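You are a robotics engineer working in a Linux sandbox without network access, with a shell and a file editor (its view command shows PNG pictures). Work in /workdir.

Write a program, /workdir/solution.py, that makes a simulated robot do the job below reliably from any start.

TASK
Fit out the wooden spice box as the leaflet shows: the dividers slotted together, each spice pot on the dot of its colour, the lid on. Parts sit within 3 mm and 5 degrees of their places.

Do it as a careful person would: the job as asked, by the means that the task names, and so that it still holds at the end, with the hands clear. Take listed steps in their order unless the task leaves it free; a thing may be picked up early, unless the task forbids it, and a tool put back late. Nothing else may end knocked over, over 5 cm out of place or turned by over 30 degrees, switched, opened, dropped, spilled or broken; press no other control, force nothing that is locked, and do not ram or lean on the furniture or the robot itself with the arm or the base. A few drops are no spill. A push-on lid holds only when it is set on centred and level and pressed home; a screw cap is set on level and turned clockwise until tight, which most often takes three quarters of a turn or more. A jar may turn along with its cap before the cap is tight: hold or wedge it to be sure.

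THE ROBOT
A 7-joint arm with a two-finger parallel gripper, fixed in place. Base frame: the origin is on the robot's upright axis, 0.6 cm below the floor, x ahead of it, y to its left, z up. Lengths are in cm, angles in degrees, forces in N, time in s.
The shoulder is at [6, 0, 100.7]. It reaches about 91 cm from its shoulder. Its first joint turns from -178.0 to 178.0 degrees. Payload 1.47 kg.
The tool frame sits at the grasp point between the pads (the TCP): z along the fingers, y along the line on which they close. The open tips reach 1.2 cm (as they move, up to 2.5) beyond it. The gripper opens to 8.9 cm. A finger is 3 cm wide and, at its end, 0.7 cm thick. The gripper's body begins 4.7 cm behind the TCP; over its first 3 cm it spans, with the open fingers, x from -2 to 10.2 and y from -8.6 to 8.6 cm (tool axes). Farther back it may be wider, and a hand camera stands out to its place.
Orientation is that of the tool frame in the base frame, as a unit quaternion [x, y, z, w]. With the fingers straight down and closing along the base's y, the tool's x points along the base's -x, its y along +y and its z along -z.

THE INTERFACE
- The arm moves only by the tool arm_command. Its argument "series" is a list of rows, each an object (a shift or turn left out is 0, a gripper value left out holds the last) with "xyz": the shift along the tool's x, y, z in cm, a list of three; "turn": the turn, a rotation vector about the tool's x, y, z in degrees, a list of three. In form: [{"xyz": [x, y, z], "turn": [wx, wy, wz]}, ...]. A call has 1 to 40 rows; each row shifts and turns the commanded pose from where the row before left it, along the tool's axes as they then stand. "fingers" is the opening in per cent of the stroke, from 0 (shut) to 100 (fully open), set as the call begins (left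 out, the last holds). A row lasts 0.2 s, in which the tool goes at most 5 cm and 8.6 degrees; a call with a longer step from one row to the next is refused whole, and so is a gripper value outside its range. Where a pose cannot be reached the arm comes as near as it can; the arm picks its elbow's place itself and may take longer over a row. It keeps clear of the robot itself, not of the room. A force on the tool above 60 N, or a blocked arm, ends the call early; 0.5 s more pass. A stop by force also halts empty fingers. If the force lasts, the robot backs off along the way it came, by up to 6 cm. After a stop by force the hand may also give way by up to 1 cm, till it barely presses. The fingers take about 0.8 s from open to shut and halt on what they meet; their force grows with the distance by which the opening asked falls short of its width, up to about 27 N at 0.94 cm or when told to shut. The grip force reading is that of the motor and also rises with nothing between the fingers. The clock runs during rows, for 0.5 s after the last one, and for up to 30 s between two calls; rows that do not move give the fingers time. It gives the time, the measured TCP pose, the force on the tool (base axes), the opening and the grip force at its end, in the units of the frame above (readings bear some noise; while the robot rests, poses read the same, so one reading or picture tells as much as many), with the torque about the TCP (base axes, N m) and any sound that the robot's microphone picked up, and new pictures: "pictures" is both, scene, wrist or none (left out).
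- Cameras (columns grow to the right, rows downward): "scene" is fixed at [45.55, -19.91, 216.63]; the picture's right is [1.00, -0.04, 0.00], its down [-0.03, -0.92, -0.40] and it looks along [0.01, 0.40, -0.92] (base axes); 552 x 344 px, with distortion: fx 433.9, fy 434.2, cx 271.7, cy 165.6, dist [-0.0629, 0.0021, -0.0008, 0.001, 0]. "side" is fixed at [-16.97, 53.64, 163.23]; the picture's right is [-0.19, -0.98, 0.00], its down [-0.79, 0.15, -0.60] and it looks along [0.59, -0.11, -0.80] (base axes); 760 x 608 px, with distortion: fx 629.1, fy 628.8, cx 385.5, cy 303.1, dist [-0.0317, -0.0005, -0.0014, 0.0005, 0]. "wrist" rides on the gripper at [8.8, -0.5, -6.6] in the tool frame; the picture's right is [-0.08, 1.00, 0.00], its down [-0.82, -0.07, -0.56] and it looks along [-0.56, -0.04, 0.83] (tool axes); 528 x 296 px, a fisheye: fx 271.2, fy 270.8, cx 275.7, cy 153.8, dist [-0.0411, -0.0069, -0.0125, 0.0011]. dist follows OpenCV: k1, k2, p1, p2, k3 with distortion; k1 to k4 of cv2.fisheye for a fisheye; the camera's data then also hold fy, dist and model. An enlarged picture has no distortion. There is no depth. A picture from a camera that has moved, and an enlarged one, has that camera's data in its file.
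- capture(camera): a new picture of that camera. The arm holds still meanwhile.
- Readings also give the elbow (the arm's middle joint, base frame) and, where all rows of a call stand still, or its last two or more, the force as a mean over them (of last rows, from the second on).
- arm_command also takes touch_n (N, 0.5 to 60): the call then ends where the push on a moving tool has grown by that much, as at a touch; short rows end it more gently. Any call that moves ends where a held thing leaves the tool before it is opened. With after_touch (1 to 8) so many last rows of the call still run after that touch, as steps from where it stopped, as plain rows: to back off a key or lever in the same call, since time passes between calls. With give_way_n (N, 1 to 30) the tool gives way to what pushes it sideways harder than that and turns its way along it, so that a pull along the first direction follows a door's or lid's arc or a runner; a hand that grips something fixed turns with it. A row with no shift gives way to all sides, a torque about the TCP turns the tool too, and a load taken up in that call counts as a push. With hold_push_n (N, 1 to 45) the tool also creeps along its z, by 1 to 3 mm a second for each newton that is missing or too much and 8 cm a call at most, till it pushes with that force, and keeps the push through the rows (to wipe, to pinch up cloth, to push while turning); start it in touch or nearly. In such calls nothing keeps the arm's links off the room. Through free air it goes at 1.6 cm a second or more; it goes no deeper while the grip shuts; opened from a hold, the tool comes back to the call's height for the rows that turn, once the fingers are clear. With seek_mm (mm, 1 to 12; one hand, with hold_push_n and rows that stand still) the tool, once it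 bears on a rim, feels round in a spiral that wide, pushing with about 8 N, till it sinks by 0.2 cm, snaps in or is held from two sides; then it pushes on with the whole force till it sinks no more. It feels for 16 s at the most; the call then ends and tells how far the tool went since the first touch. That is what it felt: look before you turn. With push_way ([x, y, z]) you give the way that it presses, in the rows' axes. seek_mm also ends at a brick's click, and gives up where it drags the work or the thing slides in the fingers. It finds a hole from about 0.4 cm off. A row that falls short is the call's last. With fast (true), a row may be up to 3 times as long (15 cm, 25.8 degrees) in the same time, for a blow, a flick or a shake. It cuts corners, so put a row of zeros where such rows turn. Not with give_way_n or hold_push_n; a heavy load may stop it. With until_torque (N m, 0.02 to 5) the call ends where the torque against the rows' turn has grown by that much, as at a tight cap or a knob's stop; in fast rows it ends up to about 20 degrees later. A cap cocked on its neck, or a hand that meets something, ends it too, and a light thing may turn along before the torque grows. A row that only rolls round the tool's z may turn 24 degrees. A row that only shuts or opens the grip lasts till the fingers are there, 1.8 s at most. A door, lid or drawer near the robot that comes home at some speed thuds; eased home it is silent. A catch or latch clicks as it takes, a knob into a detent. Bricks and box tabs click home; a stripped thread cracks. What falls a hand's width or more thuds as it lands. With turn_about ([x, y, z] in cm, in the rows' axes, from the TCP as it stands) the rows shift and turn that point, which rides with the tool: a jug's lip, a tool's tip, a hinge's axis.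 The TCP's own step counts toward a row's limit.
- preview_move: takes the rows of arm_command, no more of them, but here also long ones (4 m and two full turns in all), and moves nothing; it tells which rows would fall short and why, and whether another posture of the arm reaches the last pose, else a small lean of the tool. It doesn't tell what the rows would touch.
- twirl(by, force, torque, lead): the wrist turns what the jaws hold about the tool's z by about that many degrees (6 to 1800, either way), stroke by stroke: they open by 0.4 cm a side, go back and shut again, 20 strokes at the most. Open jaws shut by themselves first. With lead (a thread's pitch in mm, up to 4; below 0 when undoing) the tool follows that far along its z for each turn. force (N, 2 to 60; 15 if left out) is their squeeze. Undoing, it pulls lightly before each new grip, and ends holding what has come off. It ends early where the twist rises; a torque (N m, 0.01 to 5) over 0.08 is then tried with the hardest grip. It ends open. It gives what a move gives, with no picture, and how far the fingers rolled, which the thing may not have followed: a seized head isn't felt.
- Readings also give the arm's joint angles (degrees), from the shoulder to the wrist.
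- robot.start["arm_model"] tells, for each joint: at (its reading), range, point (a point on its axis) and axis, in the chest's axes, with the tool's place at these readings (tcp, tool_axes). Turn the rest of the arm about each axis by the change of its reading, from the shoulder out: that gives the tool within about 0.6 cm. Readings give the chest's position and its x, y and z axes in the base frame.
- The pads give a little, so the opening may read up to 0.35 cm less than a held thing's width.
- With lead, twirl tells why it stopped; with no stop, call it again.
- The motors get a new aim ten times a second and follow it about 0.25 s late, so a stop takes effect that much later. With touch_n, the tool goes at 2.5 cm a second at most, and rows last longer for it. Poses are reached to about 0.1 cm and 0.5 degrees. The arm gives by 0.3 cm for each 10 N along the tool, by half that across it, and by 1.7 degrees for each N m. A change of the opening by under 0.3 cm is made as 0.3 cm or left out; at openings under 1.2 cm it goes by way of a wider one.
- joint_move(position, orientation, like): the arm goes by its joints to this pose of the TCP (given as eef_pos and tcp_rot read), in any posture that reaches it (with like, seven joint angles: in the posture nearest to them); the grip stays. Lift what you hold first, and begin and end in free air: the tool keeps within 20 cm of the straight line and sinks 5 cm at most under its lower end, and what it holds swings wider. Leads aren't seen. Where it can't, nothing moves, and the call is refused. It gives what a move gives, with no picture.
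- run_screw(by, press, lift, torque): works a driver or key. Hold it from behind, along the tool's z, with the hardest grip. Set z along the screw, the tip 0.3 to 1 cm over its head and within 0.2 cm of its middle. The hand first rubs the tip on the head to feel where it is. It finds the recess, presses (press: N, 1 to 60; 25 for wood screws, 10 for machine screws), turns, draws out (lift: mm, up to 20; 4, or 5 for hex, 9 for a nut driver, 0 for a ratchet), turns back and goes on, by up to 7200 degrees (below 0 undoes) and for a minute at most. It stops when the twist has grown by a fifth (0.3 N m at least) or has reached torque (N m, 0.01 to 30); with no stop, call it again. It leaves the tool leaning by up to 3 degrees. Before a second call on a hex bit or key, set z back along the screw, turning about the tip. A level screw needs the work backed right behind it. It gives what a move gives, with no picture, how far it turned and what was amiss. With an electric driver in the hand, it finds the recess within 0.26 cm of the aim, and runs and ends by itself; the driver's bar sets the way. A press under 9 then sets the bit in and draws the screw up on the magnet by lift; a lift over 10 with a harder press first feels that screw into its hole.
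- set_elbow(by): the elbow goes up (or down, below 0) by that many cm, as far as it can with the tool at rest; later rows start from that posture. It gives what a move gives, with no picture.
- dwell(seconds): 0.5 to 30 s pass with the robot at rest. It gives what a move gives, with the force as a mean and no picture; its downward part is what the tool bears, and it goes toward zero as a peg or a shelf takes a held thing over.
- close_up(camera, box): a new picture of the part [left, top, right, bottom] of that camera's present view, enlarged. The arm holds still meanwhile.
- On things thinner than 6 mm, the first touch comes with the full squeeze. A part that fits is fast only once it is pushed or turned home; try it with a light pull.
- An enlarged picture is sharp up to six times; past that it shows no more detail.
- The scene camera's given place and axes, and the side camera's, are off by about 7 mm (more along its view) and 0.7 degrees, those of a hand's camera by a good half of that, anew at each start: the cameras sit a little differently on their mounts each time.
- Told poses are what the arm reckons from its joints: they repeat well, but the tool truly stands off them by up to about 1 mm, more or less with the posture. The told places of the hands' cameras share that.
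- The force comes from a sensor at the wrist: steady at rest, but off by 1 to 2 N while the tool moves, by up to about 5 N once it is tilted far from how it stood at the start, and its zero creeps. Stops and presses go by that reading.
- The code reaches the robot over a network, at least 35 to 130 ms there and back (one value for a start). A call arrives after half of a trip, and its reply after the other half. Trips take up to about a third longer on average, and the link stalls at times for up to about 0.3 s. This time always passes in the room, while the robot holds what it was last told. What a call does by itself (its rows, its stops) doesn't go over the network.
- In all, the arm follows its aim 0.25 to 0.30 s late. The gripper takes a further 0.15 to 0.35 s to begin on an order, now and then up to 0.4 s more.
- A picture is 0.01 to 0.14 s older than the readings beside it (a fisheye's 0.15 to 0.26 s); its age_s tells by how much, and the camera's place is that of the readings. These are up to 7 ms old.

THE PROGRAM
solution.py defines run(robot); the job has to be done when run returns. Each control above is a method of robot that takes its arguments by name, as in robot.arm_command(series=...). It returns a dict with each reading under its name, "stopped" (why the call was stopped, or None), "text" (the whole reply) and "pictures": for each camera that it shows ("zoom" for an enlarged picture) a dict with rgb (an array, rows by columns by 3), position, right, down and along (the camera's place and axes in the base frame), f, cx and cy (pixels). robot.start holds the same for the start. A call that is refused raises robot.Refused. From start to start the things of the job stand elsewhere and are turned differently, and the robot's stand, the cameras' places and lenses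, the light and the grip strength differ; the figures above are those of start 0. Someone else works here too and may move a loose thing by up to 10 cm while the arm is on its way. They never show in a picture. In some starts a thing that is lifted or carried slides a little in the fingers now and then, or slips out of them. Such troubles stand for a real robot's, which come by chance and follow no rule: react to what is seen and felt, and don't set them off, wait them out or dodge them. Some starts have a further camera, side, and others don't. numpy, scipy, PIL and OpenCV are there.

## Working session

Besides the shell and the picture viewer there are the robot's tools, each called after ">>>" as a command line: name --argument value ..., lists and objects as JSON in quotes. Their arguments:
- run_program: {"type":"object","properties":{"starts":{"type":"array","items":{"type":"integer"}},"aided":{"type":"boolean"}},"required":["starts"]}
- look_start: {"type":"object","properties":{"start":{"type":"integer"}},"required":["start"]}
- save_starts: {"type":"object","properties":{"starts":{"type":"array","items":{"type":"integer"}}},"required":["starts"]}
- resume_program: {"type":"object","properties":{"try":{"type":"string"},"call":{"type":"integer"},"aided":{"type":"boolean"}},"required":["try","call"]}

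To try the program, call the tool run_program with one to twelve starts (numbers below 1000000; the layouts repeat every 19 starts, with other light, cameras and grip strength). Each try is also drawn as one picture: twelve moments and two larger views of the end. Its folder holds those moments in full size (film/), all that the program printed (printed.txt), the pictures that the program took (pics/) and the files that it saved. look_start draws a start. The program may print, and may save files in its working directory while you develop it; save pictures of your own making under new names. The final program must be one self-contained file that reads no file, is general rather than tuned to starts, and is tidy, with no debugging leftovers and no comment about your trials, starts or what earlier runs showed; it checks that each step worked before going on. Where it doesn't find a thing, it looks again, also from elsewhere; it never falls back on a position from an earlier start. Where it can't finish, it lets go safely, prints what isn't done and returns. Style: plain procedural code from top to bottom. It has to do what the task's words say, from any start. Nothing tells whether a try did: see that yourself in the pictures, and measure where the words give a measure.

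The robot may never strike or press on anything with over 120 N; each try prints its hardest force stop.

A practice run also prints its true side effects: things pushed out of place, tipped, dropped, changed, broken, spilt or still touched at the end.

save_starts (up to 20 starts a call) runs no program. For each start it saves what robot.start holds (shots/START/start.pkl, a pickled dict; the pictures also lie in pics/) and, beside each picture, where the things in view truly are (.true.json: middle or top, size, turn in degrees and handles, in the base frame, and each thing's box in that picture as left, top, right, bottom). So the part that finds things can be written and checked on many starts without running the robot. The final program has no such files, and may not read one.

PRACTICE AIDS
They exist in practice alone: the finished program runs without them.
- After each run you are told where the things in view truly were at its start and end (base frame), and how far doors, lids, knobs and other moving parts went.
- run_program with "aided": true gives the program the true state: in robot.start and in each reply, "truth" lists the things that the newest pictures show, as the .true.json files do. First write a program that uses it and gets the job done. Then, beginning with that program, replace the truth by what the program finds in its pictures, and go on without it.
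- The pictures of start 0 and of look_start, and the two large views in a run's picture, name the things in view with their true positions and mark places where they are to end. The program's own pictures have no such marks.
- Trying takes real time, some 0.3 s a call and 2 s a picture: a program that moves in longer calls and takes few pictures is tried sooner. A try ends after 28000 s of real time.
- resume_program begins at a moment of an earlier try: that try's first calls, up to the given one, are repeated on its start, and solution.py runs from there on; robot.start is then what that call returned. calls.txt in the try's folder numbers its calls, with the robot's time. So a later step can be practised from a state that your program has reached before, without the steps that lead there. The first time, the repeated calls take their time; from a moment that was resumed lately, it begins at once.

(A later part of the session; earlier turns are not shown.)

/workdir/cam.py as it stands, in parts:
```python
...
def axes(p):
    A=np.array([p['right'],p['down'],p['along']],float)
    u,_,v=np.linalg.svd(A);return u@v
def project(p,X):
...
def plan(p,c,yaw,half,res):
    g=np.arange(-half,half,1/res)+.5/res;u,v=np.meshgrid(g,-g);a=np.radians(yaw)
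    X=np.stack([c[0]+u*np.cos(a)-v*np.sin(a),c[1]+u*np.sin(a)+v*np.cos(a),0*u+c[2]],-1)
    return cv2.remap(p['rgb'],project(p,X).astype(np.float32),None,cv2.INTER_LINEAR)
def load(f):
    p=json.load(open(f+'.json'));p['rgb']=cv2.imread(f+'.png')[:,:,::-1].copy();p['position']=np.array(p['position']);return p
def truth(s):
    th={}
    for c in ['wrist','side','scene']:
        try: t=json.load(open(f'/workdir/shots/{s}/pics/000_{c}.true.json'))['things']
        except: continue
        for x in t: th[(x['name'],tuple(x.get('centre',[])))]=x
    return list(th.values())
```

View /workdir/pics/a.png

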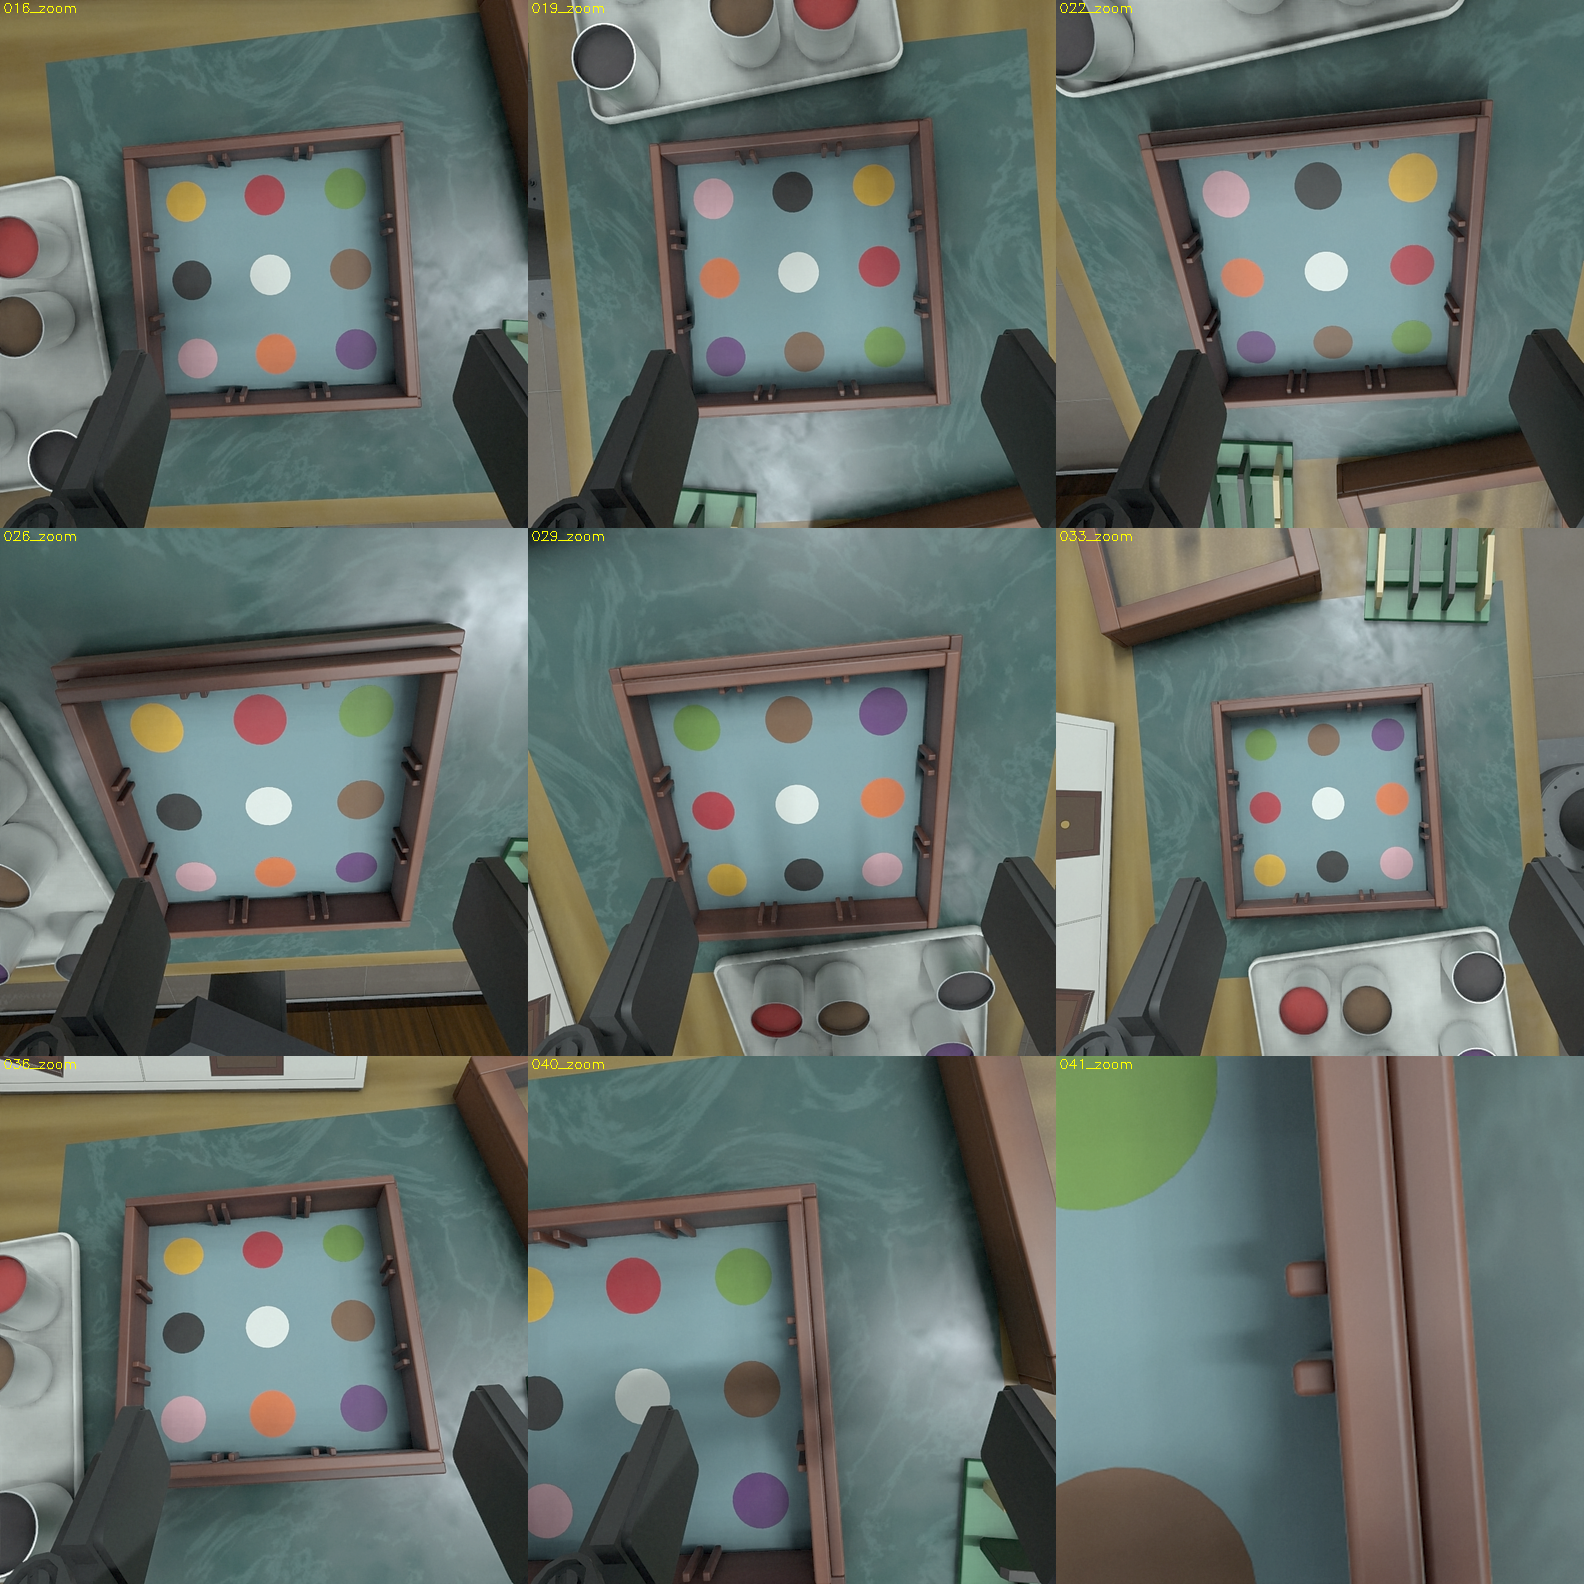

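View /workdir/pics/b.png

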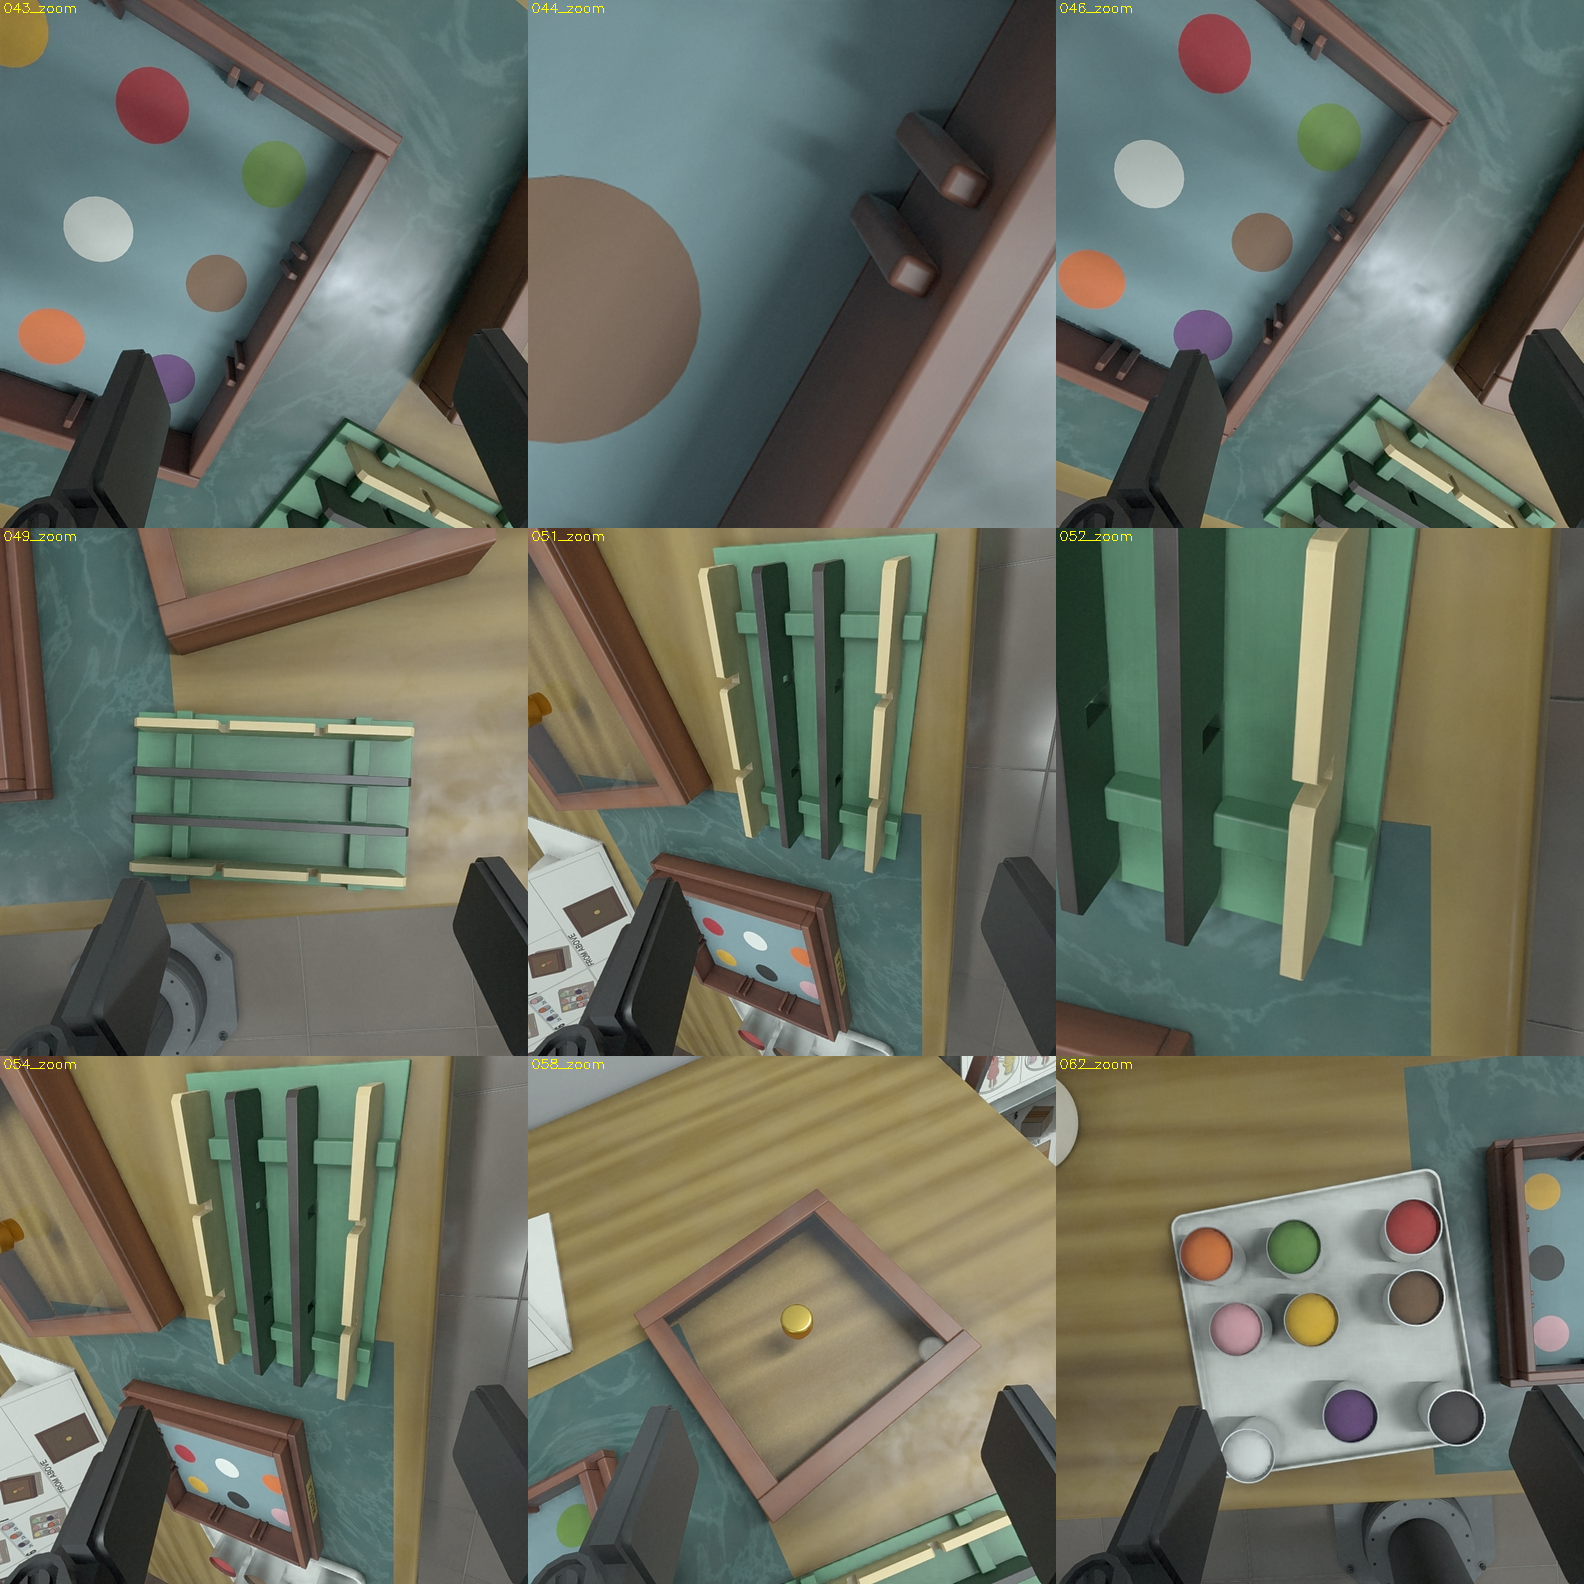

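```bash
cd /workdir; cat > cal0.py <<'E'
from cam import *
from scipy.spatial.transform import Rotation as Rot
from scipy.optimize import least_squares
from scipy.ndimage import map_coordinates, gaussian_filter1d
np.set_printoptions(precision=3,suppress=True,linewidth=200)
D='runs/004_start0/pics/'
def rz(a): return Rot.from_euler('z',a,degrees=True).as_matrix()
def fix(p,c):
    A=axes(p);q=dict(p);q['position']=p['position']+c[:3]@A
    q['right'],q['down'],q['along']=Rot.from_rotvec(c[3:6],degrees=True).as_matrix().T@A;return q
def hit(p,uv,z):
    if p.get('model')=='fisheye':
        K=np.array([[p['f'],0,p['cx']],[0,p['fy'],p['cy']],[0,0,1]]);n=cv2.fisheye.undistortPoints(np.array(uv,float).reshape(-1,1,2),K,np.array(p['dist']))[:,0]
    else: n=(np.array(uv,float).reshape(-1,2)-[p['cx'],p['cy']])/p['f']
    d=np.c_[n,np.ones(len(n))]@axes(p);return p['position']+d*((z-p['position'][2])/d[:,2])[:,None]
def circ(p,c,r,w):
    a=np.linspace(0,2*np.pi,48,endpoint=False);n=np.c_[np.cos(a),np.sin(a),0*a]
    for w in [w,.4,.25]:
        t=np.linspace(-w,w,61);uv=project(p,c+n[:,None]*(r+t)[None,:,None])
        v=np.stack([map_coordinates(p['rgb'][...,k].astype(float),[uv[...,1],uv[...,0]],order=1) for k in range(3)],-1)
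        g=np.linalg.norm(gaussian_filter1d(v,.06/(t[1]-t[0]),axis=1,order=1,mode='nearest'),axis=2);o=t[g.argmax(1)]
        x=least_squares(lambda x:n[:,:2]@x[:2]+x[2]-o,[0,0,0],loss='cauchy',f_scale=.03).x
        c=c+[x[0],x[1],0]
    return c,r+x[2]
G=np.array([[i,j,0] for i in (-1,0,1) for j in (-1,0,1)],float)
def calib(names):
    P=[load(D+n) for n in names]
    x=np.r_[np.zeros(6),53.1,39.1,75.2,-45,6.7]
    for it in range(3):
        W=x[6:9]+G*x[10]@rz(x[9]).T;U=[];rs=[]
        for p in P:
            q=fix(p,x);o=[circ(q,w,1.7,1. if it==0 else .4) for w in W];U.append(project(q,[c for c,r in o]));rs+=[r for c,r in o]
        f=lambda x:np.r_[np.concatenate([(project(fix(p,x),x[6:9]+G*x[10]@rz(x[9]).T)-u).ravel() for p,u in zip(P,U)])]
        r=least_squares(f,x,loss='soft_l1',f_scale=.5);x=r.x
    print(x,r.fun.std(),np.median(rs));R=r.fun.reshape(len(P),9,2);print(R.mean(1).T,R.std(1).T)
    return x
if __name__=='__main__':
    x=calib([f'{i:03d}_zoom' for i in (16,19,22,26,29,33,36)])
    calib([f'{i:03d}_wrist' for i in (15,20,23,27,30,34,37)])
    calib([f'{i:03d}_zoom' for i in (16,22,26,29)])
    np.save('cal0.npy',x)
    for n,r,ps in pickle.load(open('runs/004_start0/log.pkl','rb'))[10:24]: print(n,list(r)[:6],{c:{k:p[k] for k in ('f','cx','cy')} for c,p in ps.items()})
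E
python3 cal0.py
```

```text
[  0.17   -0.087  -0.143   0.252  -0.713   0.611  52.984  39.208  75.396 -45.608   6.722] 0.29176934317820924 1.6992416578184104
[[ 0.1   -0.199  0.451 -0.028  0.183  0.011 -0.74 ]
 [-0.122 -0.074  0.331 -0.034 -0.155 -0.042  0.156]] [[0.053 0.151 0.16  0.035 0.037 0.055 0.169]
 [0.058 0.113 0.153 0.116 0.111 0.071 0.141]]
[  0.187  -0.132  -0.266   0.105  -0.657   0.257  53.003  39.208  75.452 -45.27    6.74 ] 0.17764370531799095 1.692854649388343
[[ 0.114  0.002 -0.079  0.263  0.026 -0.021 -0.356]
 [-0.163  0.222 -0.216  0.054  0.1   -0.015  0.013]] [[0.037 0.093 0.113 0.038 0.08  0.081 0.133]
 [0.055 0.066 0.073 0.047 0.053 0.104 0.077]]
[  0.129  -0.176  -0.052   0.099  -0.613   0.466  52.972  39.204  75.363 -45.426   6.711] 0.17640935392974252 1.6972667380030193
[[-0.127  0.177 -0.209  0.168]
 [ 0.005  0.184  0.01  -0.196]] [[0.051 0.109 0.063 0.068]
 [0.052 0.124 0.064 0.111]]
tiny ['stopped', 'text', 'time', 'eef_pos', 'tcp_rot', 'force'] {}
tiny ['stopped', 'text', 'time', 'eef_pos', 'tcp_rot', 'force'] {}
cap ['stopped', 'text', 'taken', 'truth'] {'wrist': {'f': 271.2, 'cx': 275.7, 'cy': 153.8}}
box ['stopped', 'text', '1.40 times; it has an f, cx and cy of its own', 'truth'] {'zoom': {'f': 378.6, 'cx': 265.6, 'cy': 272.9}}
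move ['stopped', 'text', 'time', 'eef_pos', 'tcp_rot', 'force'] {}
box ['stopped', 'text', '1.40 times; it has an f, cx and cy of its own', 'truth'] {'zoom': {'f': 378.6, 'cx': 265.6, 'cy': 272.9}}
cap ['stopped', 'text', 'taken', 'truth'] {'wrist': {'f': 271.2, 'cx': 275.7, 'cy': 153.8}}
move ['stopped', 'text', 'time', 'eef_pos', 'tcp_rot', 'force'] {}
box ['stopped', 'text', '1.40 times; it has an f, cx and cy of its own', 'truth'] {'zoom': {'f': 378.6, 'cx': 265.6, 'cy': 272.9}}
cap ['stopped', 'text', 'taken', 'truth'] {'wrist': {'f': 271.2, 'cx': 275.7, 'cy': 153.8}}
move ['stopped', 'text', 'time', 'eef_pos', 'tcp_rot', 'force'] {}
box ['stopped', 'text', '1.40 times; it has an f, cx and cy of its own', 'truth'] {'zoom': {'f': 378.6, 'cx': 265.6, 'cy': 272.9}}
cap ['stopped', 'text', 'taken', 'truth'] {'wrist': {'f': 271.2, 'cx': 275.7, 'cy': 153.8}}
move ['stopped', 'text', 'time', 'eef_pos', 'tcp_rot', 'force'] {}
```

View /workdir/pics/c.png

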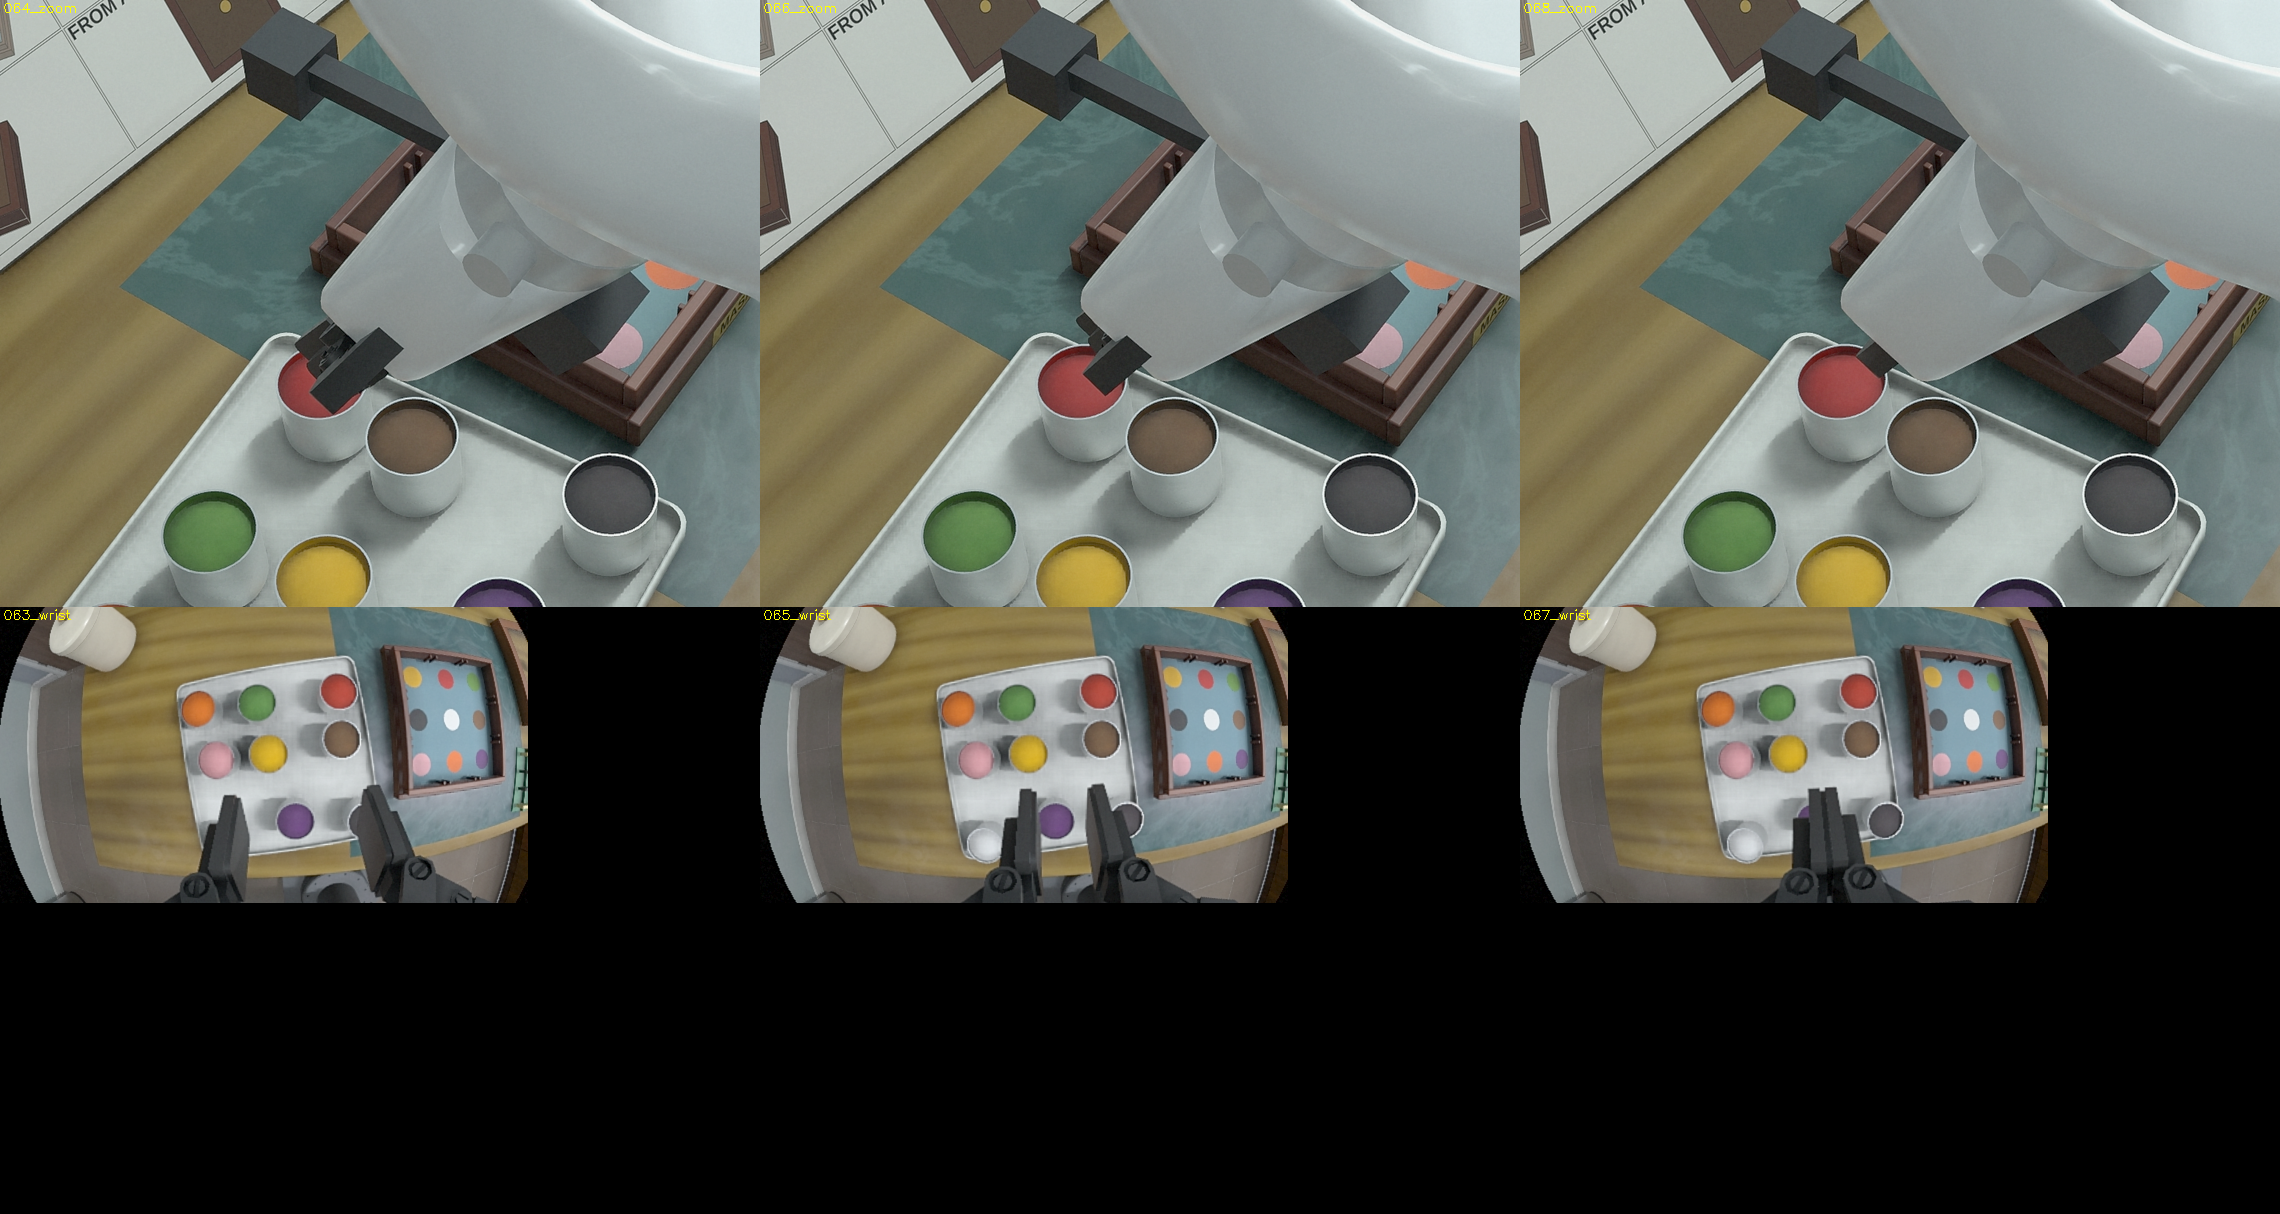

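```bash
cd /workdir
cat > geo.py <<'E'
from cal0 import *
x=np.load('cal0.npy')
def own(n):
    p=fix(load(D+f'{n:03d}_zoom'),x);W=x[6:9]+G*6.7@rz(x[9]).T
    o=[circ(p,w,1.7,.5) for w in W];ok=np.array([abs(r-1.7)<.03 for c,r in o]);U=project(p,[c for c,r in o]);ok&=(U.min(1)>25)&(U.max(1)<500)
    r=least_squares(lambda c:np.r_[(project(fix(p,c),W[ok])-U[ok]).ravel(),c*.3],np.zeros(6),loss='cauchy',f_scale=.3);print(n,ok.sum(),r.x,r.fun.std());return fix(p,r.x)
P={n:own(n) for n in (16,19,22,26,29,33,36,40,43,46)}
def prof(p,X):
    uv=project(p,X);return np.stack([map_coordinates(p['rgb'][...,k].astype(float),[uv[...,1],uv[...,0]],order=1,mode='nearest') for k in range(3)],-1)
d=np.arange(9,12,.01);h=np.arange(4,-1.2,-.01);M=0
for n in (16,19,22,26,29,33,36):
  for k in range(4):
    dd,hh,ll=np.meshgrid(d,h,[-2,-1,0,1,2,5,6,-5,-6])
    v=prof(P[n],x[6:9]+np.stack([dd,ll,hh],-1)@rz(x[9]+90*k).T).mean(2)
    g=np.linalg.norm(gaussian_filter1d(v,2,axis=1,order=1),axis=2);g=g/(g.max()+1e-9)
    M=M+((g>=np.roll(g,1,1))&(g>=np.roll(g,-1,1)))*np.minimum(g*3,1)
M=cv2.GaussianBlur(M,(0,0),1);im=np.dstack([(M/M.max()*255).astype(np.uint8)]*3)
im[::50,::5]=(0,0,255);im[::5,::50]=(0,0,255)
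# ribs
def peaks(v,t,n=8):
    g=np.linalg.norm(gaussian_filter1d(v,2,axis=0,order=1),axis=1);i=np.where((g>np.roll(g,1))&(g>=np.roll(g,-1)))[0];i=np.sort(i[np.argsort(-g[i])[:n]]);return [(round(float(t[j]),2),round(float(g[j]),1)) for j in i]
def like(n,m):
    p=load(D+f'{n:03d}_zoom');p.update({k:P[m][k] for k in ('position','right','down','along')});return p
B=lambda X:(X-x[6:9])@rz(x[9])
a,b=like(41,40),like(44,43)
for z in (2,2.2,2.4,2.6,2.8): print(z,B(hit(a,[[250,223],[258,321]],x[8]+z)).ravel(),B(hit(b,[[435,184],[385,273]],x[8]+z)).ravel())
t=np.arange(2,5,.005);print('rib',peaks(prof(a,x[6:9]+np.c_[0*t+9.55,t,0*t+2.4]@rz(x[9]).T),t))
t=np.arange(8.8,12,.005);print('ribx',peaks(prof(a,x[6:9]+np.c_[t,0*t+3.9,0*t+2.4]@rz(x[9]).T),t))
ims=[im]
for n,c,y,hf in [(49,[64.5,9.9,78.2],-52,13),(58,[84.2,25.5,78.6],-35,13)]:
    p=fix(load(D+f'{n:03d}_zoom'),x);i=plan(p,c,y,hf,20)[:,:,::-1];i=(255*(i/255)**.7).astype(np.uint8);i[::20,::20]=(0,0,255);ims.append(i)
cv2.imwrite('pics/a.png',np.hstack([i[:520] for i in ims]))
p=fix(load(D+'058_zoom'),x);print(p['position'])
t=np.arange(-13,13,.01)
for k in (0,1): print('lid',peaks(np.mean([prof(p,np.array([84.2,25.5,78.6])+np.c_[t,0*t+l,0*t]@rz(-35+90*k).T) for l in (-4,-3,3,4)],0),t))
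print('knob',circ(p,np.array([84.2,25.5,81.]),1.2,.5))
p=fix(load(D+'062_zoom'),x)
for t in truth(0):
    if 'pot' in t['name']: c,r=circ(p,np.array(t['centre'])+[0,0,2.2],2.35,.5);print(t['name'],c-t['centre'],r)
E
python3 geo.py
```

```text
16 9 [-0.11  -0.018  0.121 -0.013  0.21   0.007] 0.021703491127698947
19 9 [-0.125 -0.129  0.158 -0.215  0.194 -0.025] 0.030148617374649973
22 9 [-0.013 -0.115  0.134 -0.26   0.091  0.117] 0.031206284234322937
26 9 [ 0.043 -0.055  0.084 -0.109 -0.089 -0.027] 0.027832703972910735
29 9 [ 0.091 -0.053  0.092 -0.079 -0.141 -0.066] 0.02524389586403433
33 9 [-0.024  0.02   0.084  0.034  0.037  0.013] 0.01373156760647033
36 9 [-0.336 -0.02   0.089 -0.059  0.516 -0.058] 0.04490844313430388
40 5 [-0.11   0.074  0.112 -0.133  0.281 -0.008] 0.03724309838807074
43 6 [-0.246 -0.082  0.132 -0.261  0.105 -0.089] 0.06939154177605471
46 6 [-0.466 -0.251  0.06  -0.208  0.192 -0.309] 0.0486200088508853
2 [9.479 3.871 2.    9.486 2.734 2.   ] [9.632 3.846 2.    9.642 2.711 2.   ]
2.2 [9.491 3.871 2.2   9.498 2.745 2.2  ] [9.563 3.872 2.2   9.573 2.749 2.2  ]
2.4 [9.503 3.87  2.4   9.51  2.755 2.4  ] [9.495 3.897 2.4   9.504 2.787 2.4  ]
2.6 [9.516 3.869 2.6   9.522 2.765 2.6  ] [9.426 3.923 2.6   9.435 2.825 2.6  ]
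2.8 [9.528 3.868 2.8   9.535 2.776 2.8  ] [9.357 3.948 2.8   9.366 2.863 2.8  ]
rib [(2.55, 3.1), (2.62, 3.7), (2.91, 3.8), (2.95, 4.0), (3.72, 3.6), (3.75, 3.0), (4.03, 3.8), (4.07, 4.7)]
ribx [(9.27, 6.1), (9.74, 11.8), (10.43, 6.2), (10.49, 10.0), (10.59, 17.2), (10.71, 7.5), (11.21, 7.1), (11.26, 6.9)]
[ 72.984  19.706 110.592]
lid [(-11.39, 6.9), (-9.41, 3.6), (-9.0, 1.3), (8.89, 2.0), (9.03, 2.1), (9.18, 5.6), (11.04, 1.5), (11.17, 1.3)]
lid [(-11.36, 6.5), (-11.25, 7.1), (-9.37, 7.3), (-8.85, 3.1), (7.99, 1.9), (8.94, 2.4), (9.25, 4.1), (11.31, 3.3)]
knob (array([84.149, 25.518, 81.   ]), np.float64(1.230381139830377))
yellow spice pot [-0.114  0.056  2.2  ] 2.38829288327566
red spice pot [-0.152 -0.156  2.2  ] 2.3150927327597492
green spice pot [ 0.013 -0.051  2.2  ] 2.3441841066228686
black spice pot [-0.287 -0.002  2.2  ] 2.3048137139968317
white spice pot [-0.29   0.221  2.2  ] 2.429942545647194
brown spice pot [-0.218 -0.106  2.2  ] 2.3110696740687695
pink spice pot [-0.019  0.062  2.2  ] 2.3455400715900683
orange spice pot [0.105 0.032 2.2  ] 2.3597486095108384
purple spice pot [-0.217  0.062  2.2  ] 2.3304779095110257
```

View /workdir/pics/a.png

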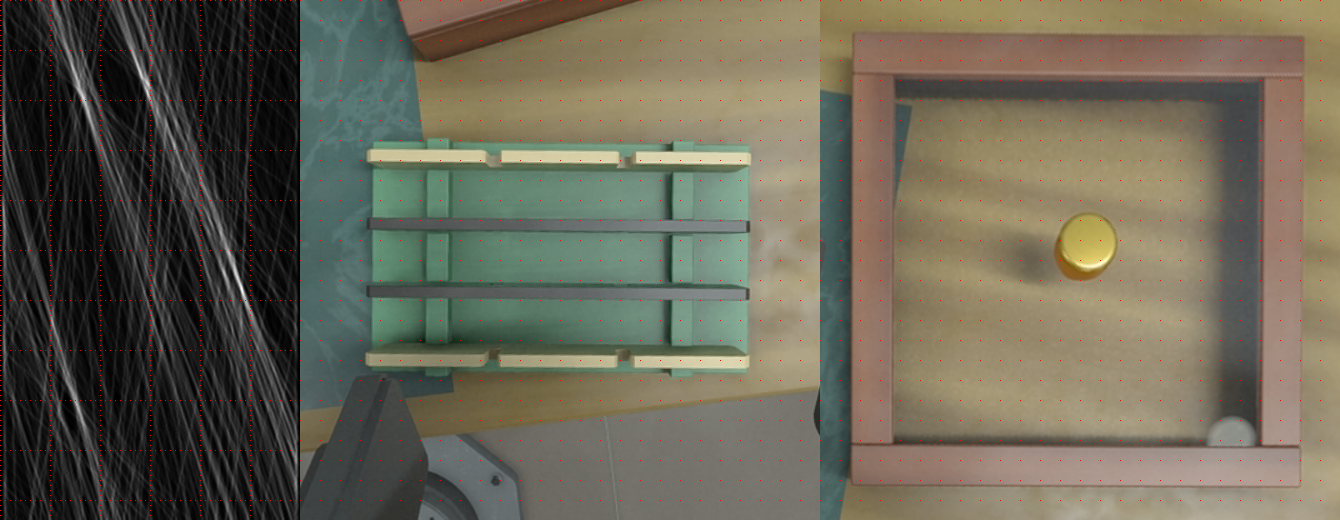

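```bash
cd /workdir
python3 - <<'E'
from cam import *
from scipy.spatial.transform import Rotation as Rot
np.set_printoptions(precision=2,suppress=True,linewidth=200)
L=[]
for s in list(range(19))+list(range(100,119)):
    d=pickle.load(open(f'shots/{s}/start.pkl','rb'));p=d['pictures']['wrist'];R=Rot.from_quat(d['tcp_rot']).as_matrix()
    L.append(np.r_[(p['position']-d['eef_pos'])@R,p['along']@R,p['right']@R,p['f'],p['cx'],p['cy'],p['rgb'].shape[:2],p['model']=='fisheye'])
print(np.min(L,0));print(np.max(L,0))
E
cat > solution.py <<'E'
import numpy as np, cv2, pickle
from scipy.spatial.transform import Rotation as Rot

def tool(yaw,tilt=0):
    return Rot.from_euler('ZYX',[yaw,-tilt,180],degrees=True)

def run(robot):
    st=[robot.start];log=[];cmd=[]
    np.set_printoptions(precision=2,suppress=True)
    def rec(n,r):
        log.append((n,{k:v for k,v in r.items() if k!='pictures'},{c:{a:b for a,b in p.items() if a!='rgb'} for c,p in r['pictures'].items()}))
        pickle.dump(log,open('log.pkl','wb'))
    def err(n,p,R):
        r=st[0];rec(n,r);cmd[:]=[p,R]
        print(n,np.array(r['eef_pos'])-p,(Rot.from_quat(r['tcp_rot'])*R.inv()).as_rotvec(degrees=True),*((r['joint angles'],r['force'],r['wrist_torque'],r['width'],r['grip_force'],r['stopped']) if len(n)>1 else ()))
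    def move(n,p,R,pad=0,step=4,**k):
        p0,R0=cmd;p=np.array(p,float)
        rv=(R0.inv()*R).as_rotvec(degrees=True)
        m=int(max(np.linalg.norm(p-p0)/step,np.linalg.norm(rv)/8))+1
        rows=[]
        for i in range(m):
            Ri=R0*Rot.from_rotvec(rv*i/m,degrees=True)
            rows.append({'xyz':list(Ri.inv().apply((p-p0)/m)),'turn':list(rv/m)})
        st[0]=robot.arm_command(series=rows+[{}]*pad,**k)
        err(n,p,R)
        if st[0]['stopped']: print(st[0]['text']);cmd[:]=[np.array(st[0]['eef_pos']),Rot.from_quat(st[0]['tcp_rot'])]
    def z(n):
        rec(n,robot.close_up(camera='wrist',box=[130,0,420,280]));rec(n,robot.capture(camera='wrist'))
    def jm(p,yaw,tilt=0):
        p=np.array(p,float);az=np.degrees(np.arctan2(p[1],p[0]-6))
        st[0]=robot.joint_move(position=list(p),orientation=list(tool(yaw,tilt).as_quat()),like=[az,20,0,100,0,60,az-yaw]);err('jm',p,tool(yaw,tilt))
    jm([45,10,105],0)
    p=np.array([60.5,6.8,90]);jm(p,-52)
    for i in list(range(1,9))+list(range(7,-1,-1)): move('y',p,tool(-52+.1*i))
    for i in list(range(1,7))+list(range(5,-1,-1)): move('x',p+[.04*i,0,0],tool(-52))
    for i in list(range(1,7))+list(range(5,-1,-1)): move('s',p+[0,.04*i,0],tool(-52))
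    e=np.array([np.cos(np.radians(-52)),np.sin(np.radians(-52)),0])
    for c in ([60.4,6.9,78.2],[63.1,9.0,78.2]):
        c=np.array(c);R=tool(-52)
        move('hov',c+e*4+[0,0,12],R,2,fingers=60);z('hov')
        move('hov',c+e+[0,0,4],R,2,fingers=25);z('hov')
        move('dn',c+e+[0,0,.6],R,touch_n=5)
        move('grip',*cmd,fingers=0);z('grip')
        move('up',c+e+[0,0,6],R,2,step=1);z('up')
        move('box',np.array([53,39.2,82.8])+[2.37,2.37,0]+[.7,-.7,1],tool(-45.4),2);z('box')
        move('up',c+e+[0,0,6],R,2)
        move('dn',c+e+[0,0,.3],R,touch_n=3,step=.3)
        move('open',*cmd,fingers=25)
        move('up',c+e+[0,0,12],R,2)
    c=np.array([25.7,48.9,79.4]);R=tool(50)
    jm(c+[0,0,14],50);move('hov',c+[0,0,10],R,2,fingers=72);z('hov')
    move('dn',c+[0,0,1.2],R,touch_n=5);z('at')
    move('grip',*cmd,fingers=0);z('grip')
    move('up',c+[0,0,7],R,2);z('up')
    move('box',[53,39.2,86],tool(45),2);z('box')
    move('dn',[53,39.2,80.5],tool(45),touch_n=3,step=.3);z('in')
    move('open',*cmd,fingers=62)
    move('up',[53,39.2,92],tool(45),2);z('box')
    c=np.array([84.1,25.6,81.1]);R=tool(20,35)
    jm(c+[-6,-2,18],20,35);z('lid')
    move('hov',c+[-1,0,5],R,2,fingers=50);z('lid')
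    move('dn',c+[0,0,-.7]-R.apply([0,0,1.3]),R,touch_n=5)
    move('grip',*cmd,fingers=0);z('grip')
    move('up',cmd[0]+[0,0,7],R,2,step=1);z('up')
    move('box',np.array([53,39.2,87.4])-tool(9.6,35).apply([0,0,1.3]),tool(9.6,35),2,step=2);z('box')
    move('dn',cmd[0]-[0,0,5.5],cmd[1],touch_n=4,step=.3);z('in')
    move('open',*cmd,fingers=50)
    move('up',cmd[0]+[0,0,18],cmd[1],2);z('box')
    print(' '*2000)
E
```

```text
[  8.29  -0.65  -6.75  -0.59  -0.07   0.81  -0.09   0.99  -0.1  254.1  252.8  139.1  296.   528.     1.  ]
[  9.47   0.62  -6.08  -0.45   0.07   0.89   0.09   1.     0.08 302.   275.7  156.9  296.   528.     1.  ]
```

>>> run_program --starts '[0]' --aided true

```text
start 0: the program ran to its end; ended at 142 s after 128 calls; force stops 0; side effects: none; picture: runs/005_start0/film.png
truly, at the start (base frame, cm): wooden spice box middle [53.1, 39.1, 76.6], turned -45.0 degrees; pale divider middle [60.5, 6.8, 76.7], turned 128.0 degrees; dark divider middle [63.2, 8.9, 76.7], turned 128.0 degrees; pale divider middle [68.5, 13.1, 76.7], turned -52.0 degrees; dark divider middle [65.9, 11.0, 76.7], turned -52.0 degrees; yellow spice pot middle [29.9, 56.9, 77.2], turned 14.0 degrees; red spice pot middle [41.7, 55.5, 77.2], turned -169.0 degrees; green spice pot middle [33.7, 62.2, 77.2], turned -30.0 degrees; black spice pot middle [31.7, 41.9, 77.2], turned 106.0 degrees; white spice pot middle [17.1, 53.3, 77.2], turned -47.0 degrees; brown spice pot middle [37.3, 51.3, 77.2], turned 62.0 degrees; pink spice pot middle [24.9, 61.4, 77.2], turned 107.0 degrees; orange spice pot middle [28.2, 67.7, 77.2], turned 132.0 degrees; purple spice pot middle [25.8, 48.8, 77.2], turned 49.0 degrees; spice box lid middle [84.2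, 25.5, 77.9], turned -35.0 degrees; divider rest middle [64.5, 9.9, 75.4], turned -52.0 degrees
truly, at the end (base frame, cm): wooden spice box middle [53.1, 39.1, 76.6], turned -45.0 degrees; pale divider middle [60.5, 6.6, 76.7], turned 128.0 degrees; dark divider middle [63.1, 8.8, 76.7], turned 128.0 degrees; pale divider middle [68.5, 13.0, 76.7], turned -52.0 degrees; dark divider middle [65.8, 10.9, 76.7], turned -52.0 degrees; yellow spice pot middle [29.9, 56.9, 77.2], turned 14.0 degrees; red spice pot middle [41.7, 55.5, 77.2], turned -169.0 degrees; green spice pot middle [33.7, 62.2, 77.2], turned -30.0 degrees; black spice pot middle [31.7, 41.9, 77.2], turned 106.0 degrees; white spice pot middle [17.1, 53.3, 77.2], turned -47.0 degrees; brown spice pot middle [37.3, 51.3, 77.2], turned 62.0 degrees; pink spice pot middle [24.9, 61.4, 77.2], turned 107.0 degrees; orange spice pot middle [28.2, 67.7, 77.2], turned 132.0 degrees; purple spice pot middle [53.1, 39.1, 77.6], turned 44.0 degrees; spice box lid middle [53.1, 39.2, 80.1], turned -45.0 degrees; white parts tray middle [30.0, 55.8, 75.3], turned -39.0 degrees
0.7]
chest axes: [[1.0, 0.0, -0.0001], [0.0, 1.0, 0.0], [0.0001, 0.0, 1.0]]
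stopped in row 19: the force on the tool changed by as much as was asked; the commanded pose now lies on the row's line, as far along as the tool got
open [ 0.   -0.05  0.02] [ 0.04 -0.11 -0.11] [94.3, 37.5, -50.1, 121.7, 24.3, 7.0, 24.0] [0.1, 0.4, -0.6] [-0.04, -0.01, -0.09] 4.41 0.1 None
up [-0.01 -0.05  0.02] [0. 0. 0.] [117.2, 25.4, -79.7, 113.8, 10.6, 31.5, 28.0] [0.0, 0.5, -0.6] [-0.04, 0.0, -0.09] 4.41 0.1 None
```

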